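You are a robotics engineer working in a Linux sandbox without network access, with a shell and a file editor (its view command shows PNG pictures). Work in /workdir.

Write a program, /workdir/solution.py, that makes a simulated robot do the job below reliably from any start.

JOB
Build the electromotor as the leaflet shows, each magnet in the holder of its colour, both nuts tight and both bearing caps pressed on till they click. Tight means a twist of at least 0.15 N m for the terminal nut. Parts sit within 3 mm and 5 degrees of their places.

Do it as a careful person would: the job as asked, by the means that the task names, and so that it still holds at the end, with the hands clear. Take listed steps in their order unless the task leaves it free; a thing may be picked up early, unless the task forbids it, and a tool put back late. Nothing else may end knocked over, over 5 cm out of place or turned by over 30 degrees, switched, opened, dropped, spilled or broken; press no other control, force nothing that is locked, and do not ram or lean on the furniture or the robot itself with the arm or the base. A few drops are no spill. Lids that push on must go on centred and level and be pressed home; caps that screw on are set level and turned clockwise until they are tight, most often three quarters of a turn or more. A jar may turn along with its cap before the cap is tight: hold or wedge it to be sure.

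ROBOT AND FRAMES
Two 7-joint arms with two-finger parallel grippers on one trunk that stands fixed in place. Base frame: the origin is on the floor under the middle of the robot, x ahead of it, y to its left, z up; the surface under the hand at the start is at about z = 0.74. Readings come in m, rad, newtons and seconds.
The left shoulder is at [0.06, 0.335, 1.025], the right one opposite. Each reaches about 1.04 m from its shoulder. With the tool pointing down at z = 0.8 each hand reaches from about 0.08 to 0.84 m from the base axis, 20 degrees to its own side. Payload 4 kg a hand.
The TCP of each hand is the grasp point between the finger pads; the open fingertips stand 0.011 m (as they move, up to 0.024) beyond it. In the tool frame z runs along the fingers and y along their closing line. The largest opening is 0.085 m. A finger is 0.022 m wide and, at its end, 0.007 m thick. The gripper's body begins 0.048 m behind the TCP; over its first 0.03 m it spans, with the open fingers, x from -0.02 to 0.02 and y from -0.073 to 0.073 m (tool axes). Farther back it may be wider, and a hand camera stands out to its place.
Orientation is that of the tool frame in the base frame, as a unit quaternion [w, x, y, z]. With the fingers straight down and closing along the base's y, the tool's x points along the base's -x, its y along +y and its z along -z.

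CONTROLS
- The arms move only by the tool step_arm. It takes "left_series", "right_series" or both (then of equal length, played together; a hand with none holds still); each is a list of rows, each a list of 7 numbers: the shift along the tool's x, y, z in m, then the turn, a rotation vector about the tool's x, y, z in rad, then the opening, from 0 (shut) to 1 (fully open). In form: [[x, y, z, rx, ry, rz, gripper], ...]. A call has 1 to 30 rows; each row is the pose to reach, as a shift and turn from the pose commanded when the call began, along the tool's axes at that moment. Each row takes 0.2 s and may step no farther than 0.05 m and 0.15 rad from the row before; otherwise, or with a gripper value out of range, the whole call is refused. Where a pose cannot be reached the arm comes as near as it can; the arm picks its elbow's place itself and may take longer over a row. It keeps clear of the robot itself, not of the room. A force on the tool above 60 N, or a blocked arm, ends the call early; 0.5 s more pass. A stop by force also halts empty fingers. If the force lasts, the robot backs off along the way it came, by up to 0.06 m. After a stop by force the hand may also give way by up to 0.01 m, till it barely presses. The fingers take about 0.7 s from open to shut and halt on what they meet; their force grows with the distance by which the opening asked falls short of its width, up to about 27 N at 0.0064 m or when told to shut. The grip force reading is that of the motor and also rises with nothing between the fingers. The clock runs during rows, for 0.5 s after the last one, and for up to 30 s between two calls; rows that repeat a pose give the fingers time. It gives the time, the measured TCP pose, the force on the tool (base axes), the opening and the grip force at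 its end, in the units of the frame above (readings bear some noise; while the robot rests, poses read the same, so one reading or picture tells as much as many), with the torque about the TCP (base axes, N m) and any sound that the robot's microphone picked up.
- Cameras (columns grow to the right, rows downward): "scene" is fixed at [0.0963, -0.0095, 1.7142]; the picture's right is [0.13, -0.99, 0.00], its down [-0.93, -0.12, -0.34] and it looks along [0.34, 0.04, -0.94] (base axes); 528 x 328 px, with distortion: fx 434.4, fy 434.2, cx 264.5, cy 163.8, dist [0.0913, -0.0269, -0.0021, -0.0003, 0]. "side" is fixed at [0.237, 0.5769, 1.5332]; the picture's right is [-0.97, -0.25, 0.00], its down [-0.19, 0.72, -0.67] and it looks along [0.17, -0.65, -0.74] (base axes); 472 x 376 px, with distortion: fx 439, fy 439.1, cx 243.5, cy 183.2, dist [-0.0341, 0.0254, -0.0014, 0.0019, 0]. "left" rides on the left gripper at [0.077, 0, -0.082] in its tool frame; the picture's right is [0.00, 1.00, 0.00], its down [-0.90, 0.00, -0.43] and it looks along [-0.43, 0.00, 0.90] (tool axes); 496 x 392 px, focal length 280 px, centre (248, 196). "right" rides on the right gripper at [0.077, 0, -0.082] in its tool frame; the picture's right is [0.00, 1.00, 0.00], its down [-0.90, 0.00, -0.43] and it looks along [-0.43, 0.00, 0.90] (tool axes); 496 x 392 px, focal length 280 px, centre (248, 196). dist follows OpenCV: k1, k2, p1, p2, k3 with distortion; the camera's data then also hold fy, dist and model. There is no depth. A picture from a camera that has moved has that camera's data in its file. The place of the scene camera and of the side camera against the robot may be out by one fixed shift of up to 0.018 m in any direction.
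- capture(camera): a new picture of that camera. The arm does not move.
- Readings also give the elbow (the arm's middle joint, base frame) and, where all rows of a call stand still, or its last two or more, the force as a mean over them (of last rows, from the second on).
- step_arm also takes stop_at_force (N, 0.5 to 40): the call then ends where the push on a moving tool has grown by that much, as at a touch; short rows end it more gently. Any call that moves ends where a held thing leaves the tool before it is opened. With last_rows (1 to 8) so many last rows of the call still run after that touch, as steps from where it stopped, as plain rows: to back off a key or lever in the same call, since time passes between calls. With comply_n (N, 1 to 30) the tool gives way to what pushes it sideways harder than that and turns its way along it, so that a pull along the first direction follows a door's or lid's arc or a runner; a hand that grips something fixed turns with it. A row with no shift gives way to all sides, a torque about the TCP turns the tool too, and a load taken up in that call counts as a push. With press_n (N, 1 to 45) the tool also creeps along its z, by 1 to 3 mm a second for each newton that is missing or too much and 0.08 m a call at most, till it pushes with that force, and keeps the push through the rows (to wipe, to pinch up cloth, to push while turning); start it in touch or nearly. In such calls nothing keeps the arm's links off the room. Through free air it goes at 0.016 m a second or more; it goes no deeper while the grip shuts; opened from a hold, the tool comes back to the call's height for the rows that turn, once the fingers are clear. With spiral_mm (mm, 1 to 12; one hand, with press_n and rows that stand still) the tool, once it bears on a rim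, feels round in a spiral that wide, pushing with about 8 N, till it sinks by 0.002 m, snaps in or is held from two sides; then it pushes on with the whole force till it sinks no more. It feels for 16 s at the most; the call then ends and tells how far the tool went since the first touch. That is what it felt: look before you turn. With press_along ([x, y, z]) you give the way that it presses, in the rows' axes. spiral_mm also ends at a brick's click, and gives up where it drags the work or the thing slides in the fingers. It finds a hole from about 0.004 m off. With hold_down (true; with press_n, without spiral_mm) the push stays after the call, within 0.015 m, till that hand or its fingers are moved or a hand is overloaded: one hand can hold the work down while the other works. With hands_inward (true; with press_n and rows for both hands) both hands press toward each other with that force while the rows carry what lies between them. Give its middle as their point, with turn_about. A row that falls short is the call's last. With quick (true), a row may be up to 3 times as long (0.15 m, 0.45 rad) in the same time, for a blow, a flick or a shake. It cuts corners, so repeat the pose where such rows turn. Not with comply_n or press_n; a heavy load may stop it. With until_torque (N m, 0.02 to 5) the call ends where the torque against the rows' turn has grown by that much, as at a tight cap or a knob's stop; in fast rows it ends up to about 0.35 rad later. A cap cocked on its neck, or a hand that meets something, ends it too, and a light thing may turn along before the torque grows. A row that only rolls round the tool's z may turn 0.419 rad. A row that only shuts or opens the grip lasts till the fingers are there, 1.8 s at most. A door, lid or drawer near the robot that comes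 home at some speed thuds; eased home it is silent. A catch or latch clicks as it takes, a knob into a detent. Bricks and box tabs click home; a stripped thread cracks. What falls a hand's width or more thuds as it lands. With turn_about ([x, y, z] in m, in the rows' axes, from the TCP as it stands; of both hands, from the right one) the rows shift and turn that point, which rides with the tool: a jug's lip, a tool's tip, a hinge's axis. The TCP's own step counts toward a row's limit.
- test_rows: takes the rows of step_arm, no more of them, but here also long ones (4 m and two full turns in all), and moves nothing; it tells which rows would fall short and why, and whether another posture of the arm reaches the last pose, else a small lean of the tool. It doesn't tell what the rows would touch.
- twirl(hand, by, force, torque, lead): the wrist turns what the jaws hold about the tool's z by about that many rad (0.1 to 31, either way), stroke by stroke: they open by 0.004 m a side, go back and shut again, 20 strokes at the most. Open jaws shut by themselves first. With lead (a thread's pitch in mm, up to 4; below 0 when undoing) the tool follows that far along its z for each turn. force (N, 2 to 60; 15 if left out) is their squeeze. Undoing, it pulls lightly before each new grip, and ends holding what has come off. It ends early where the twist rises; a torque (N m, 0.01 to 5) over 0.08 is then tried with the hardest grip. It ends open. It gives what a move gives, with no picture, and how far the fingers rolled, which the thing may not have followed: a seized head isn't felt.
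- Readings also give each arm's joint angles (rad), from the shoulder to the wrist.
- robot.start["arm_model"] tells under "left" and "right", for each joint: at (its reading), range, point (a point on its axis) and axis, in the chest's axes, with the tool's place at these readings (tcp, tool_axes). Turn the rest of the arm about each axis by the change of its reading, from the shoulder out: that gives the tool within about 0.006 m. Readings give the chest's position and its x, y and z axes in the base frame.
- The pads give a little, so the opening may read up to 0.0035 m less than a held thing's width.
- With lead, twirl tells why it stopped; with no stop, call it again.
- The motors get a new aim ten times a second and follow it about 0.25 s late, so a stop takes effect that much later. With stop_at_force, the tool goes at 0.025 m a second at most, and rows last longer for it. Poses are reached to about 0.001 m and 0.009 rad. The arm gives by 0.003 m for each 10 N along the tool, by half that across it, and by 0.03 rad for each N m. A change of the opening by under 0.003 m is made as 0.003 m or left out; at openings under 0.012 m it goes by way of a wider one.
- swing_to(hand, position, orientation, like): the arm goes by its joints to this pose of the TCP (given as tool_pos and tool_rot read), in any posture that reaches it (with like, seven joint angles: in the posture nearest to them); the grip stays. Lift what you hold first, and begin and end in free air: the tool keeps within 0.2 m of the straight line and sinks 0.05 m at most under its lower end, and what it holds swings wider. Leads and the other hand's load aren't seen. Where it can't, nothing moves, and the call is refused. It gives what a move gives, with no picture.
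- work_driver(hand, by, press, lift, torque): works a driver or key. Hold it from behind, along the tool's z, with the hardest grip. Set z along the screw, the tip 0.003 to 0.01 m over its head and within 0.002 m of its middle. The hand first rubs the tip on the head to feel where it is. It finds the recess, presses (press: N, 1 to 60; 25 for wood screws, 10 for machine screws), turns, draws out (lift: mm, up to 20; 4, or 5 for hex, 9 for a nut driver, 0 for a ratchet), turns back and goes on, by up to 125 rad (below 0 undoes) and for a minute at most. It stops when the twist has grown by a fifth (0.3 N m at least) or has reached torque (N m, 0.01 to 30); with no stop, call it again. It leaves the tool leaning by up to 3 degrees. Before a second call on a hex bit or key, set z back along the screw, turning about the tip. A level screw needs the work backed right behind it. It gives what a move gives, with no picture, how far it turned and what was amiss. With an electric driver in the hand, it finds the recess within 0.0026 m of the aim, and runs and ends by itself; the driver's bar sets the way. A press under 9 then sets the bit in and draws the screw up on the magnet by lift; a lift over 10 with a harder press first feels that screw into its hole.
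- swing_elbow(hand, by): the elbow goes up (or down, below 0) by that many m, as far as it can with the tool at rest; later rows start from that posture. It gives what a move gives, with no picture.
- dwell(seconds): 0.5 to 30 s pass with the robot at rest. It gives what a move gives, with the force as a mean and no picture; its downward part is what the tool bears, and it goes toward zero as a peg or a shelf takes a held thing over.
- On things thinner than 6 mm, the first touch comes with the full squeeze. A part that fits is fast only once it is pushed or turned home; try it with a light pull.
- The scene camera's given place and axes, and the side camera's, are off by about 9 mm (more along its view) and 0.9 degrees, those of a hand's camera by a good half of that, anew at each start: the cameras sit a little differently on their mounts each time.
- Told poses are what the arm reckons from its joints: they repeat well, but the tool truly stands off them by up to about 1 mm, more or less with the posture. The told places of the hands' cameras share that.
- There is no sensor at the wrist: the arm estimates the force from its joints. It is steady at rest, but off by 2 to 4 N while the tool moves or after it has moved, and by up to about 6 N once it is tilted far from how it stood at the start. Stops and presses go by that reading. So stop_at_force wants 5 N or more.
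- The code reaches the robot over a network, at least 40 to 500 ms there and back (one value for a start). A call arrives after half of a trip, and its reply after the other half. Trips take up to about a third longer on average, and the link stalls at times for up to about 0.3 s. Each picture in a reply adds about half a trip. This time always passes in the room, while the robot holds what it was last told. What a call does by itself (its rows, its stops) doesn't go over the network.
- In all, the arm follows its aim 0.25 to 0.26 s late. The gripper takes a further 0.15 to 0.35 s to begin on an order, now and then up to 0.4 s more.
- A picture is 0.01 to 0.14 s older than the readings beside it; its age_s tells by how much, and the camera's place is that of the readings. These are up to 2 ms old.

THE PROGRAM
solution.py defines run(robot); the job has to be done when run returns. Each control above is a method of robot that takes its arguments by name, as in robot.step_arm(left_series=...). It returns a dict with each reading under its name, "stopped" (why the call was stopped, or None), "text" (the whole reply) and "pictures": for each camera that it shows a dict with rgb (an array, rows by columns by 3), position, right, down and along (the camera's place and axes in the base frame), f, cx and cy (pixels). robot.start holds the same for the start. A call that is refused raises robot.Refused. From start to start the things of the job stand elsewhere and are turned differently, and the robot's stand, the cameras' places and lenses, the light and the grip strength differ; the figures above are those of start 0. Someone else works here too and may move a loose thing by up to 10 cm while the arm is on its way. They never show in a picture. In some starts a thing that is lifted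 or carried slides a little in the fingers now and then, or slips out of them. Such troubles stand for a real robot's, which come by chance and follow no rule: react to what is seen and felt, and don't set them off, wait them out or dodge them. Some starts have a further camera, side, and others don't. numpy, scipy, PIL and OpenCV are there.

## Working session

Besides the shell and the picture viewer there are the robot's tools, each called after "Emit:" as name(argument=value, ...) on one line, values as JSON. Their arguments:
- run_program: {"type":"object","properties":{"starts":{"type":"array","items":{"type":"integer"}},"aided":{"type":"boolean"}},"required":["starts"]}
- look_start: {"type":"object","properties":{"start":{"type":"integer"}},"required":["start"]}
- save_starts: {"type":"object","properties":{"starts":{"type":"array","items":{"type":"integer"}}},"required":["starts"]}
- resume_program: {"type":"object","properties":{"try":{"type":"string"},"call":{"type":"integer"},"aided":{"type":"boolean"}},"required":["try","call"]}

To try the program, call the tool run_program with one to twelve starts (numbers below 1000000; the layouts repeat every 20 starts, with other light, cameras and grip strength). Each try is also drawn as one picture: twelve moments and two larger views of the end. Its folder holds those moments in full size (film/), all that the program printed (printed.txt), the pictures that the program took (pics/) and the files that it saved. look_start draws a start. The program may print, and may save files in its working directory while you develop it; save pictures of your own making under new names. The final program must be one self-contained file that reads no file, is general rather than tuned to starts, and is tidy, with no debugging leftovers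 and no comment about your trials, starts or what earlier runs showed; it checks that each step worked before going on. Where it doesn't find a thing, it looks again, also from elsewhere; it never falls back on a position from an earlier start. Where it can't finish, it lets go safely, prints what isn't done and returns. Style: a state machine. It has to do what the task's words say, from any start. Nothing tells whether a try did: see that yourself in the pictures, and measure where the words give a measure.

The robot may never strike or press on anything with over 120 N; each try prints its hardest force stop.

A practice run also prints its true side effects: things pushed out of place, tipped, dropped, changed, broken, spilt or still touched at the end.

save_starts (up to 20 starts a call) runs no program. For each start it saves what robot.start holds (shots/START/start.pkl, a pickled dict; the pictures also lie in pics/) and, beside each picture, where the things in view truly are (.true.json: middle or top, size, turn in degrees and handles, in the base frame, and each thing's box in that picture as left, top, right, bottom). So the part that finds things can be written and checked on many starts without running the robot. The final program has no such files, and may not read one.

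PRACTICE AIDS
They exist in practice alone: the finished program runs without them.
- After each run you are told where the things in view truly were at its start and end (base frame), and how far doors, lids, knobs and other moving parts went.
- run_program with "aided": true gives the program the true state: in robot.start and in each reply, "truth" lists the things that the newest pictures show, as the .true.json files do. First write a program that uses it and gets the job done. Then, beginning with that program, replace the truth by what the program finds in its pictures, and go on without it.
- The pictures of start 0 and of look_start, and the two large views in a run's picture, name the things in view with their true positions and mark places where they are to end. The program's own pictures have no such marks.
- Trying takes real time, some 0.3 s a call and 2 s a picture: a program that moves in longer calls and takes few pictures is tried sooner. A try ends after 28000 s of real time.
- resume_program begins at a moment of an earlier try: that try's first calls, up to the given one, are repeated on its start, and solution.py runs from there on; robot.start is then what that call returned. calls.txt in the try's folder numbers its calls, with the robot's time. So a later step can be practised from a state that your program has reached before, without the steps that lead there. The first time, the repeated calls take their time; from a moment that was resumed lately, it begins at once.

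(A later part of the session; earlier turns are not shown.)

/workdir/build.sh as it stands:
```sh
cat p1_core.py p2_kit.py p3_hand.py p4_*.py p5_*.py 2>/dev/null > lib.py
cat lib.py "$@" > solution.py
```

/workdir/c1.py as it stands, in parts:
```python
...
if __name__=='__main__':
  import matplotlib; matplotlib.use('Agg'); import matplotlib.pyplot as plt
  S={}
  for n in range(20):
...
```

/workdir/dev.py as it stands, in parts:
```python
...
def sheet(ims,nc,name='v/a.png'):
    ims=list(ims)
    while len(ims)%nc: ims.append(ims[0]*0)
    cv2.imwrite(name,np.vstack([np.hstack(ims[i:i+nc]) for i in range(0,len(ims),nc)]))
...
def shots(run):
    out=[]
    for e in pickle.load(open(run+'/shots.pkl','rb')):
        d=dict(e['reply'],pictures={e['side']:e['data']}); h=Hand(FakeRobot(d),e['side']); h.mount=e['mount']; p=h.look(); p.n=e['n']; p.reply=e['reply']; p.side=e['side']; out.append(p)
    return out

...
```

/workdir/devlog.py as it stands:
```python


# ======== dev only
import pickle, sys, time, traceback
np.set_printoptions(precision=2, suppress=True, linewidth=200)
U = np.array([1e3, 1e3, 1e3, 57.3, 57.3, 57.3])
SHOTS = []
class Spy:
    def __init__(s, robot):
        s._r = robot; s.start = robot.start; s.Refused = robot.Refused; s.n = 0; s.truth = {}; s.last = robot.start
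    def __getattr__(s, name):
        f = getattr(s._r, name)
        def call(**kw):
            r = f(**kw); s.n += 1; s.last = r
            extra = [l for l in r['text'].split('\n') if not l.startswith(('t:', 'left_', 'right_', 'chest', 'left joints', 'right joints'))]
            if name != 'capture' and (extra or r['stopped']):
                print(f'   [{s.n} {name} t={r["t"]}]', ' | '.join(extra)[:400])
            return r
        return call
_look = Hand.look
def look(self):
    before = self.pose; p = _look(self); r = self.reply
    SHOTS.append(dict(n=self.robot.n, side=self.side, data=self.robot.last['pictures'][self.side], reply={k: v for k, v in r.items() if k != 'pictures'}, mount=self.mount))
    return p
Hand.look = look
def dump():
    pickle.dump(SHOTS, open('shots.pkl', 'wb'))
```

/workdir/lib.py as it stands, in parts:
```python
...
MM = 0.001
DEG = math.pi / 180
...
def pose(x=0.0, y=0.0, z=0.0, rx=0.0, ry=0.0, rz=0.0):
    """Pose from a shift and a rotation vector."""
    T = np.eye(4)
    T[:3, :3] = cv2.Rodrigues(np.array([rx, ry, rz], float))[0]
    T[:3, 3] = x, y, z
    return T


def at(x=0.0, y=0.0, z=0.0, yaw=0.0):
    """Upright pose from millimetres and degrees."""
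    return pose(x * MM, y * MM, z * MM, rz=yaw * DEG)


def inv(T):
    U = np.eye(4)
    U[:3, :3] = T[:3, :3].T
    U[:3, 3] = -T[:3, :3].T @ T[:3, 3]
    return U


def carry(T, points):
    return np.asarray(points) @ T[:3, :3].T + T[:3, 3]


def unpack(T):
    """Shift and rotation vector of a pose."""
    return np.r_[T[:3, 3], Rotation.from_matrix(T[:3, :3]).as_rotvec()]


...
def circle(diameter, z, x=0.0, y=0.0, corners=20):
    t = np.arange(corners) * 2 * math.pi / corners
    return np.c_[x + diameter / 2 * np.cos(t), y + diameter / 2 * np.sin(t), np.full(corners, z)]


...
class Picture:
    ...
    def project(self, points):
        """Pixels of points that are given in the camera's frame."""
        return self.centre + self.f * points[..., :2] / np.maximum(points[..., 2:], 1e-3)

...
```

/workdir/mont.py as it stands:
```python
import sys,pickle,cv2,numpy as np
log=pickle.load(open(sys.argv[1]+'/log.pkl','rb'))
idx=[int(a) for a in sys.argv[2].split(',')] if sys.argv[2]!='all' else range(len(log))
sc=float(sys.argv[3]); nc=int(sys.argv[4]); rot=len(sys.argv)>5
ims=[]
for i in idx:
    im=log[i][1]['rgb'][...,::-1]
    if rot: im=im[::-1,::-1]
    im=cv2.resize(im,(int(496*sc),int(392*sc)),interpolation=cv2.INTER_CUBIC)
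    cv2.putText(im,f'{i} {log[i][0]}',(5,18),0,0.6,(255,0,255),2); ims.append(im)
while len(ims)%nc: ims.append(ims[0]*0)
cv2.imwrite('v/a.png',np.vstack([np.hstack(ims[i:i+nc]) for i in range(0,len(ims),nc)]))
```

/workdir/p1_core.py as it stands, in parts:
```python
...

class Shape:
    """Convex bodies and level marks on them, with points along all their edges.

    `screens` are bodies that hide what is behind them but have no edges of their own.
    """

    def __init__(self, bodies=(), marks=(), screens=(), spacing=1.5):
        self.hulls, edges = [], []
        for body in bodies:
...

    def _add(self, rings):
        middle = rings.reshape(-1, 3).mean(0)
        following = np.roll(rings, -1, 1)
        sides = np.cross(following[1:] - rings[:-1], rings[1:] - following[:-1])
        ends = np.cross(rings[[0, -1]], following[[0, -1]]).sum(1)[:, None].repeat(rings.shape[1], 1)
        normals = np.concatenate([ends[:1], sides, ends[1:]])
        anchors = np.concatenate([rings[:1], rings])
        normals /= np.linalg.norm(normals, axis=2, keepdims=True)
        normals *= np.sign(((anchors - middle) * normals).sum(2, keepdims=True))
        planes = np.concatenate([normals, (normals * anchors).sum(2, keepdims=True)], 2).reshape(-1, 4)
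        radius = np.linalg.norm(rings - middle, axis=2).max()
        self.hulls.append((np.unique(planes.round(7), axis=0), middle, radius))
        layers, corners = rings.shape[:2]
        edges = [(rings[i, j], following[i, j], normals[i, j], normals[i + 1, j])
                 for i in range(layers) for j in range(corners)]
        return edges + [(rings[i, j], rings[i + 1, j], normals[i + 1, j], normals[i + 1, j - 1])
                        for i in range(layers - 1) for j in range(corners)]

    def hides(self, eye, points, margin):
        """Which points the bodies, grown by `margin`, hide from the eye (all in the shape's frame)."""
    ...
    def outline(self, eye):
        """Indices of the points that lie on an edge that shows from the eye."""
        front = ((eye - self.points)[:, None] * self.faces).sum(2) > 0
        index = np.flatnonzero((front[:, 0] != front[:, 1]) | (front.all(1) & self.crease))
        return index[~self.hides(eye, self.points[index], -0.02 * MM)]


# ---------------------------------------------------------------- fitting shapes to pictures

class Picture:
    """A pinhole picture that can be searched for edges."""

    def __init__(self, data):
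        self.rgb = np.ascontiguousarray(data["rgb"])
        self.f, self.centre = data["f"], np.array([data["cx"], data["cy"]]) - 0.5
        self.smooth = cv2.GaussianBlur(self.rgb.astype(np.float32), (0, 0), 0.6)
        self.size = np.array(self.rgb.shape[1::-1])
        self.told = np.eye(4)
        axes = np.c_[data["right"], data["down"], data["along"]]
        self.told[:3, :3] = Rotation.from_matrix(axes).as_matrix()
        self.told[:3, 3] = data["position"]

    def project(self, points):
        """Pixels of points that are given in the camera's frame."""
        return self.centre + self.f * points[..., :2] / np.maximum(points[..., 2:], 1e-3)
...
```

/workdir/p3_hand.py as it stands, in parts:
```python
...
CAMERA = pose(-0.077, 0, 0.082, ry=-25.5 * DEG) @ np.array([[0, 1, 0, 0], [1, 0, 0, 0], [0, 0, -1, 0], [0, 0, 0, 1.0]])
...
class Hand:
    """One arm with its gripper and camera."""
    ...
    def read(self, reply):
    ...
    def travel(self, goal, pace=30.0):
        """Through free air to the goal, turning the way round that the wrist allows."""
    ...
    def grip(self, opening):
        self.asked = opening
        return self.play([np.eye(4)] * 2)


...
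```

```bash
cd /workdir && python3 - <<'EOF'
s=open('c1.py').read()
s=s.replace("  import matplotlib; matplotlib.use('Agg'); import matplotlib.pyplot as plt\n","")
s=s[:s.index('  fig,ax')]+'''  im=np.full((800,1700,3),255,np.uint8)
  col={'bearing post':(160,160,160),'brush holder':(0,0,0),'terminal nut':(200,0,255),'bearing cap':(0,140,255),'red magnet block':(0,0,180),'blue magnet block':(255,0,0),'plate':(0,160,0),'table':(200,200,0)}
  A=lambda x,y:(int(300+x*350),int(450-y*280)); B=lambda x,y:(int(1200+x*220),int(780-y*2.2))
  for x in np.arange(-1,1.6,.25): cv2.line(im,A(x,-1.2),A(x,1.5),(220,220,220)); cv2.putText(im,f'{x:g}',A(x,-1.2),0,.4,(0,0,0)); cv2.line(im,A(-.8,x),A(1.5,x),(220,220,220)); cv2.putText(im,f'{x:g}',A(-.85,x),0,.4,(0,0,0))
  for x in np.arange(-1.5,2.1,.5): cv2.line(im,B(x,0),B(x,350),(220,220,220)); cv2.putText(im,f'{x:g}',B(x,0),0,.4,(0,0,0))
  for y in range(0,350,50): cv2.line(im,B(-1.5,y),B(2,y),(220,220,220)); cv2.putText(im,f'{y:g}',B(-1.5,y),0,.4,(0,0,0))
  for k,v in S.items():
    v=np.vstack(v)+8; l=np.log(v)
    for a,b in zip(l,v): cv2.circle(im,A(a[0]-a[1],a[1]-a[2]),1,col[k],-1); cv2.circle(im,B(a[0]-a[2],b.max()),1,col[k],-1)
  cv2.imwrite('v/a.png',im)
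'''
open('c1.py','w').write(s)
EOF
time python3 c1.py
```

```text
0 [ 89.15 148.91  84.76]
1 [ 80.22 125.22  62.35]
2 [ 91.27 150.01  69.92]
3 [ 75.55 127.62  61.86]
4 [112.08 179.41  97.  ]
5 [ 79.94 135.49  68.84]
6 [ 92.82 149.59  73.25]
7 [106.44 163.93  87.97]
8 [ 87.28 144.    70.32]
9 [103.86 170.2   95.11]
10 [ 95.18 159.71  91.89]
11 [106.99 176.11  94.12]
12 [101.82 168.27  85.84]
13 [ 81.73 137.5   72.07]
14 [109.37 171.93  95.57]
15 [ 91.02 143.49  68.03]
16 [ 89.43 147.85  70.02]
17 [ 96.71 163.26  85.22]
18 [ 84.94 139.11  79.86]
19 [107.36 171.41  89.01]
real	0m2.719s
user	0m2.820s
sys	0m0.081s
```

View /workdir/v/a.png

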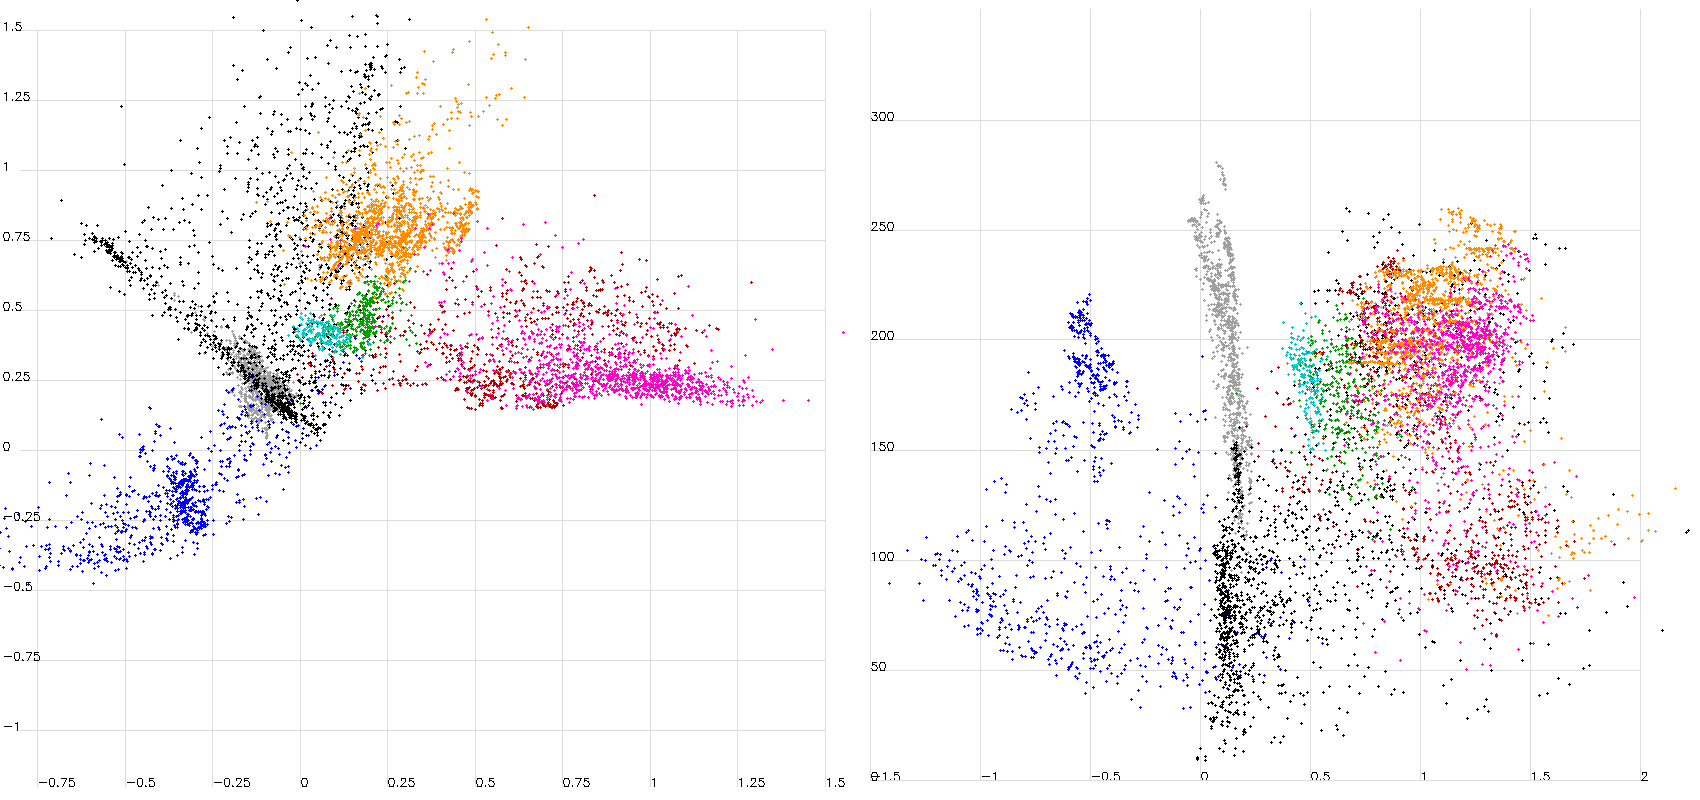

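```bash
cd /workdir && cat > e8.py <<'EOF'
def main(robot):
    L,R=Hand(robot,'left'),Hand(robot,'right')
    R.mount=pose(-0.0837, 0.00077, 0.0722, 1.95971, 1.97393, 0.44576)
    R.travel(at(420,-250,1080,180)); R.travel(at(420,-250,1080,90))
    g=at(420,-110,1000,90)@pose(ry=-64.5*DEG); print(unpack(g@CAMERA)*U)
    L.travel(at(420,130,1050,90)); R.travel(g)
    for yaw,ops in ((90,(85,45,20,0)),(180,(30,))):
        L.travel(at(420,100,1050,yaw))
        for o in ops:
            L.grip(o); R.look(); SHOTS[-1]['other']=L.pose; SHOTS[-1]['op']=L.opening
    L.travel(at(420,200,980,180)); R.look(); SHOTS[-1]['other']=L.pose; SHOTS[-1]['op']=L.opening
EOF
sh build.sh devlog.py e_common.py e8.py
```

```text
(no output)
```

Emit:
run_program(starts=[0], aided=true)

```text
start 0: the program ran to its end; ended at 45 s after 25 calls; force stops 0; side effects: none; picture: runs/014_start0/film.png
truly, at the start (base frame, m): bearing post middle [0.34, 0.27, 0.789], turned -90.0 degrees; bearing post middle [0.34, 0.205, 0.789], turned -90.0 degrees; wound armature middle [0.51, -0.173, 0.787], turned 0.0 degrees; red magnet block middle [0.49, 0.275, 0.785], turned -90.0 degrees; blue magnet block middle [0.49, 0.2, 0.785], turned -90.0 degrees; brush holder middle [0.394, -0.115, 0.79], turned -90.0 degrees; brush holder middle [0.394, -0.17, 0.79], turned -90.0 degrees; bearing cap middle [0.41, 0.27, 0.772], turned -90.0 degrees; bearing cap middle [0.41, 0.205, 0.772], turned -90.0 degrees; terminal nut middle [0.33, -0.23, 0.772], turned -90.0 degrees; terminal nut middle [0.395, -0.23, 0.772], turned -90.0 degrees; electromotor leaflet middle [0.727, -0.065, 0.873], turned -97.0 degrees; motor base middle [0.42, 0.035, 0.786], turned -90.0 degrees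; electromotor board middle [0.425, 0.025, 0.765], turned -90.0 degrees
truly, at the end (base frame, m): bearing post middle [0.34, 0.27, 0.789], turned -90.0 degrees; bearing post middle [0.34, 0.205, 0.789], turned -90.0 degrees; wound armature middle [0.51, -0.173, 0.787], turned 0.0 degrees; red magnet block middle [0.49, 0.275, 0.785], turned -90.0 degrees; blue magnet block middle [0.49, 0.2, 0.785], turned -90.0 degrees; brush holder middle [0.394, -0.115, 0.79], turned -90.0 degrees; brush holder middle [0.394, -0.17, 0.79], turned -90.0 degrees; bearing cap middle [0.41, 0.27, 0.772], turned -90.0 degrees; bearing cap middle [0.41, 0.205, 0.772], turned -90.0 degrees; terminal nut middle [0.33, -0.23, 0.772], turned -90.0 degrees; terminal nut middle [0.395, -0.23, 0.772], turned -90.0 degrees; motor base middle [0.42, 0.035, 0.786], turned -90.0 degrees; electromotor board middle [0.425, 0.025, 0.765], turned -90.0 degrees; electromotor leaflet middle [0.727, -0.065, 0.873], turned -97.0 degrees
[ 420.   -217.16  965.8     0.    127.29  127.29]
```

```bash
cd /workdir && cat > g7.py <<'EOF'
from dev import *
S=pickle.load(open('runs/014_start0/shots.pkl','rb')); P=shots('runs/014_start0')
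ims=[]
for i,(e,p) in enumerate(zip(S,P)):
    ys=np.arange(-120,120,.4); zs=np.arange(200,-40,-.4); Y,Z=np.meshgrid(ys,zs)
    pts=np.stack([-11+0*Y,Y,Z] if i<4 else [Y,0*Y,Z],-1)*MM
    px=p.project(carry(inv(p.camera)@e['other'],pts)).astype(np.float32)
    im=cv2.remap(p.rgb[...,::-1],px[...,0],px[...,1],cv2.INTER_CUBIC); im=(255*(im/255.)**.55).astype(np.uint8)
    for v in range(-120,121,20): x=int((v+120)/.4); cv2.line(im,(x,0),(x,600),(0,200,0),1); cv2.putText(im,str(v),(x+2,595),0,.4,(0,0,255))
    for v in range(-40,201,20): y=int((200-v)/.4); cv2.line(im,(0,y),(600,y),(0,200,0),1); cv2.putText(im,str(v),(2,y-2),0,.4,(0,0,255))
    cv2.putText(im,f"{e['op']:.0f}",(40,20),0,.7,(255,0,0),2); ims.append(im)
sheet(ims,3)
EOF
python3 g7.py
```

```text
(no output)
```

View /workdir/v/a.png

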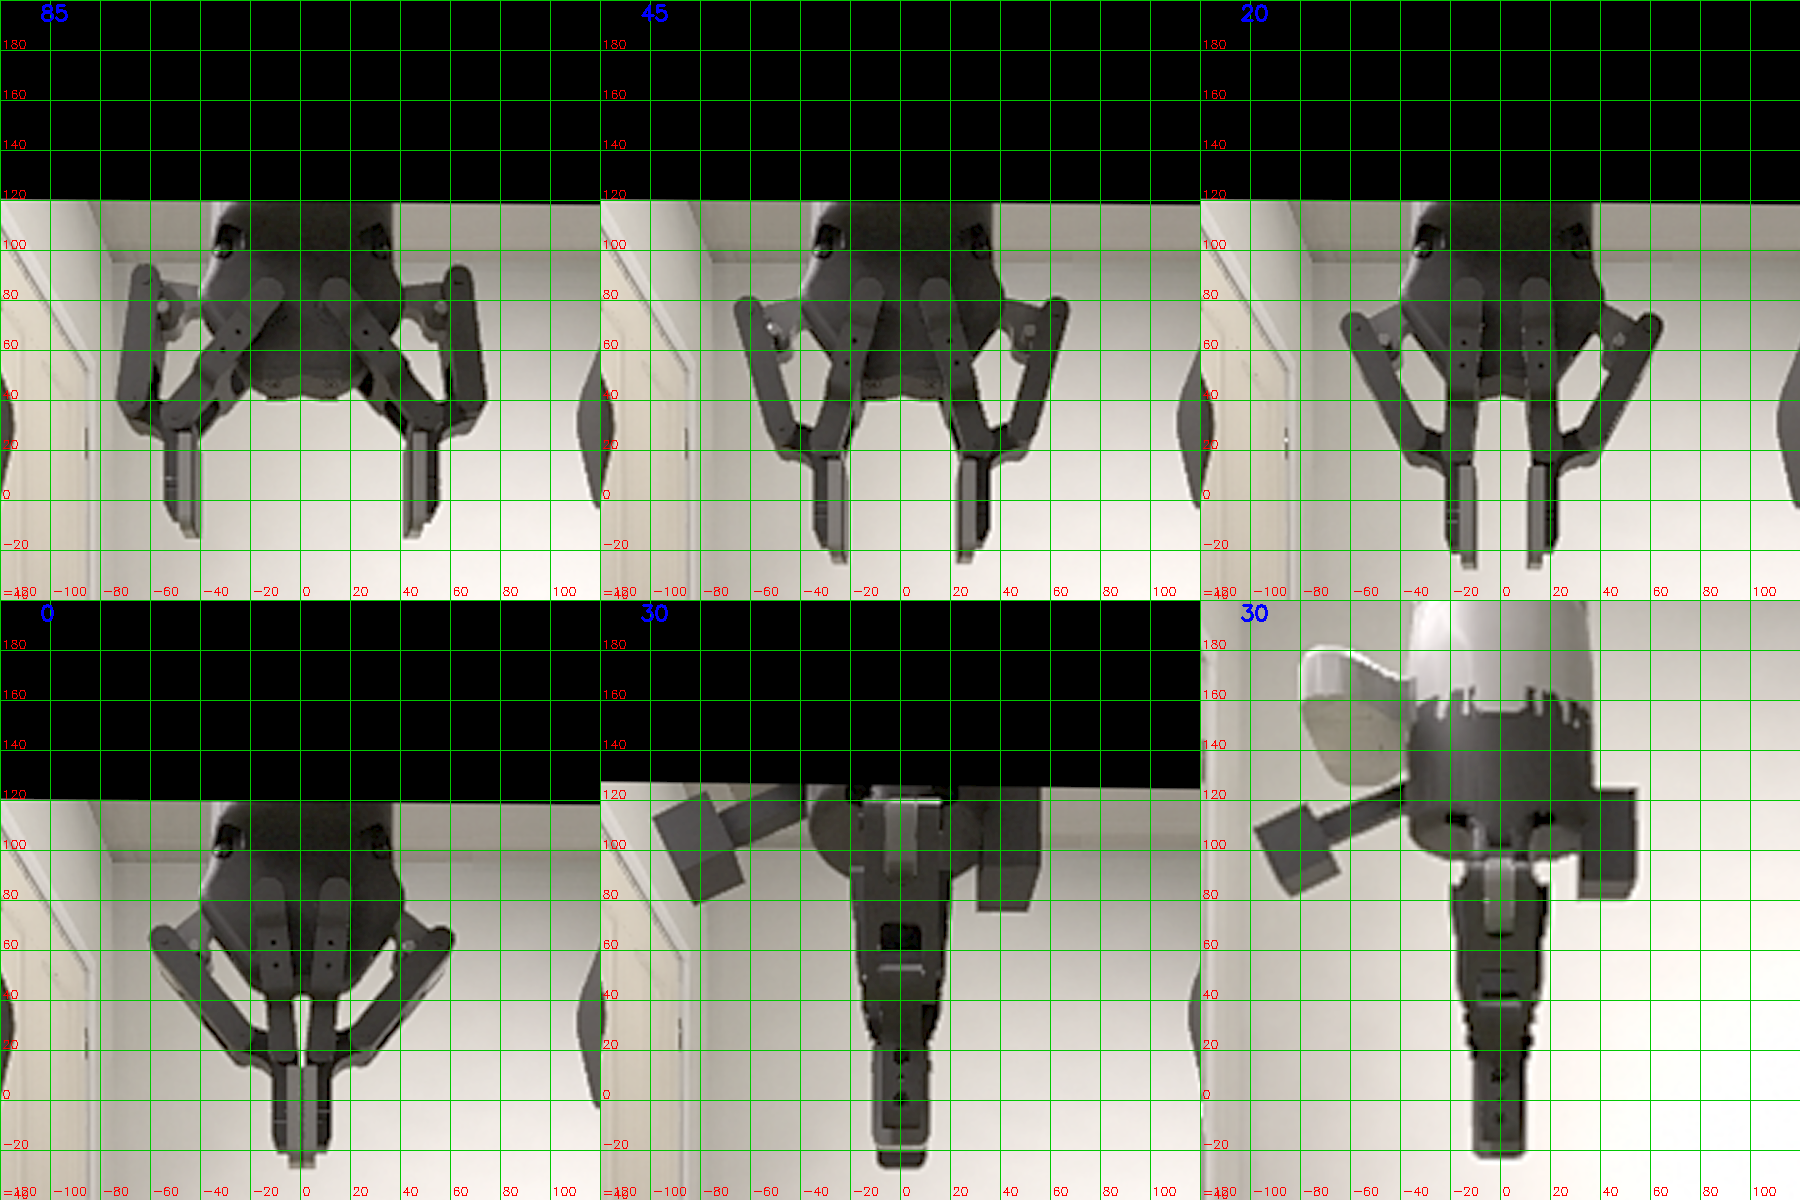

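```bash
cd /workdir && python3 - <<'EOF'
s=open('p1_core.py').read()
old=s[s.index('class Shape:'):s.index('    def _add(self, rings):')]
new='''def along_edges(edges, spacing):
    """Evenly spaced points on edges, and the number of the edge that each lies on."""
    span = edges[:, 1] - edges[:, 0]
    length = np.linalg.norm(span, axis=1)
    count = np.where(length < 0.5 * MM, 0, np.clip(np.round(length / (spacing * MM)), 1, 24)).astype(int)
    edge = np.repeat(np.arange(len(count)), count)
    share = np.concatenate([[]] + [(np.arange(n) + 0.5) / n for n in count if n])
    return edges[edge, 0] + share[:, None] * span[edge], edge


class Shape:
    """Convex bodies and level marks on them, with points along all their edges.

    `screens` are bodies that take up room and hide what is behind them, but whose edges are not
    looked for in pictures.
    """

    def __init__(self, bodies=(), marks=(), screens=(), spacing=1.5):
        self.hulls, self.corners = [], []
        edges = [edge for body in bodies for edge in self._add(np.asarray(body) * MM)]
        solid = np.array(edges + [edge for body in screens for edge in self._add(np.asarray(body) * MM)])
        self.cloud = np.concatenate([along_edges(solid, 4)[0], *self.corners])
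        self.middle = (self.cloud.min(0) + self.cloud.max(0)) / 2
        self.radius = np.linalg.norm(self.cloud - self.middle, axis=1).max()
        for ring in marks:
            edges += [(a * MM, b * MM, (0, 0, 1), (0, 0, 1.01)) for a, b in zip(ring, np.roll(ring, -1, 0))]
        self.edges = np.array(edges, float).reshape(-1, 4, 3)
        self.points, self.edge = along_edges(self.edges, spacing)
        span = self.edges[self.edge, 1] - self.edges[self.edge, 0]
        self.tangents = span / np.linalg.norm(span, axis=1, keepdims=True)
        self.faces = self.edges[self.edge, 2:]
        agree = (self.faces[:, 0] * self.faces[:, 1]).sum(1)
        self.crease = (agree < 0.4) | (agree > 1.005)

'''
s=s.replace(old,new)
s=s.replace('''        self.hulls.append((np.unique(planes.round(7), axis=0), middle, radius))
''','''        self.hulls.append((np.unique(planes.round(7), axis=0), middle, radius))
        self.corners.append(rings.reshape(-1, 3))
''')
s=s.replace('''        return index[~self.hides(eye, self.points[index], -0.02 * MM)]
''','''        return index[~self.hides(eye, self.points[index], -0.02 * MM)]

    def distance(self, points, limit):
        """About how far the nearest point lies outside the bodies, up to `limit`."""
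        for planes, middle, radius in self.hulls:
            near = points[np.linalg.norm(points - middle, axis=1) < radius + limit]
            limit = min(limit, (near @ planes[:, :3].T - planes[:, 3]).max(1).min(initial=limit))
        return limit


def clearance(shape, place, others, limit=8.0):
    """The gap in mm, up to `limit`, between a shape at a place and other shapes at theirs."""
    gap = limit * MM
    for other, other_place in others:
        between = inv(other_place) @ place
        if np.linalg.norm(carry(between, shape.middle) - other.middle) < shape.radius + other.radius + gap:
            gap = other.distance(carry(between, shape.cloud), gap)
            gap = shape.distance(carry(inv(between), other.cloud), gap)
    return gap / MM
''')
open('p1_core.py','w').write(s)
EOF
python3 mont.py runs/003_start0 all 0.6 6
```

```text
(no output)
```

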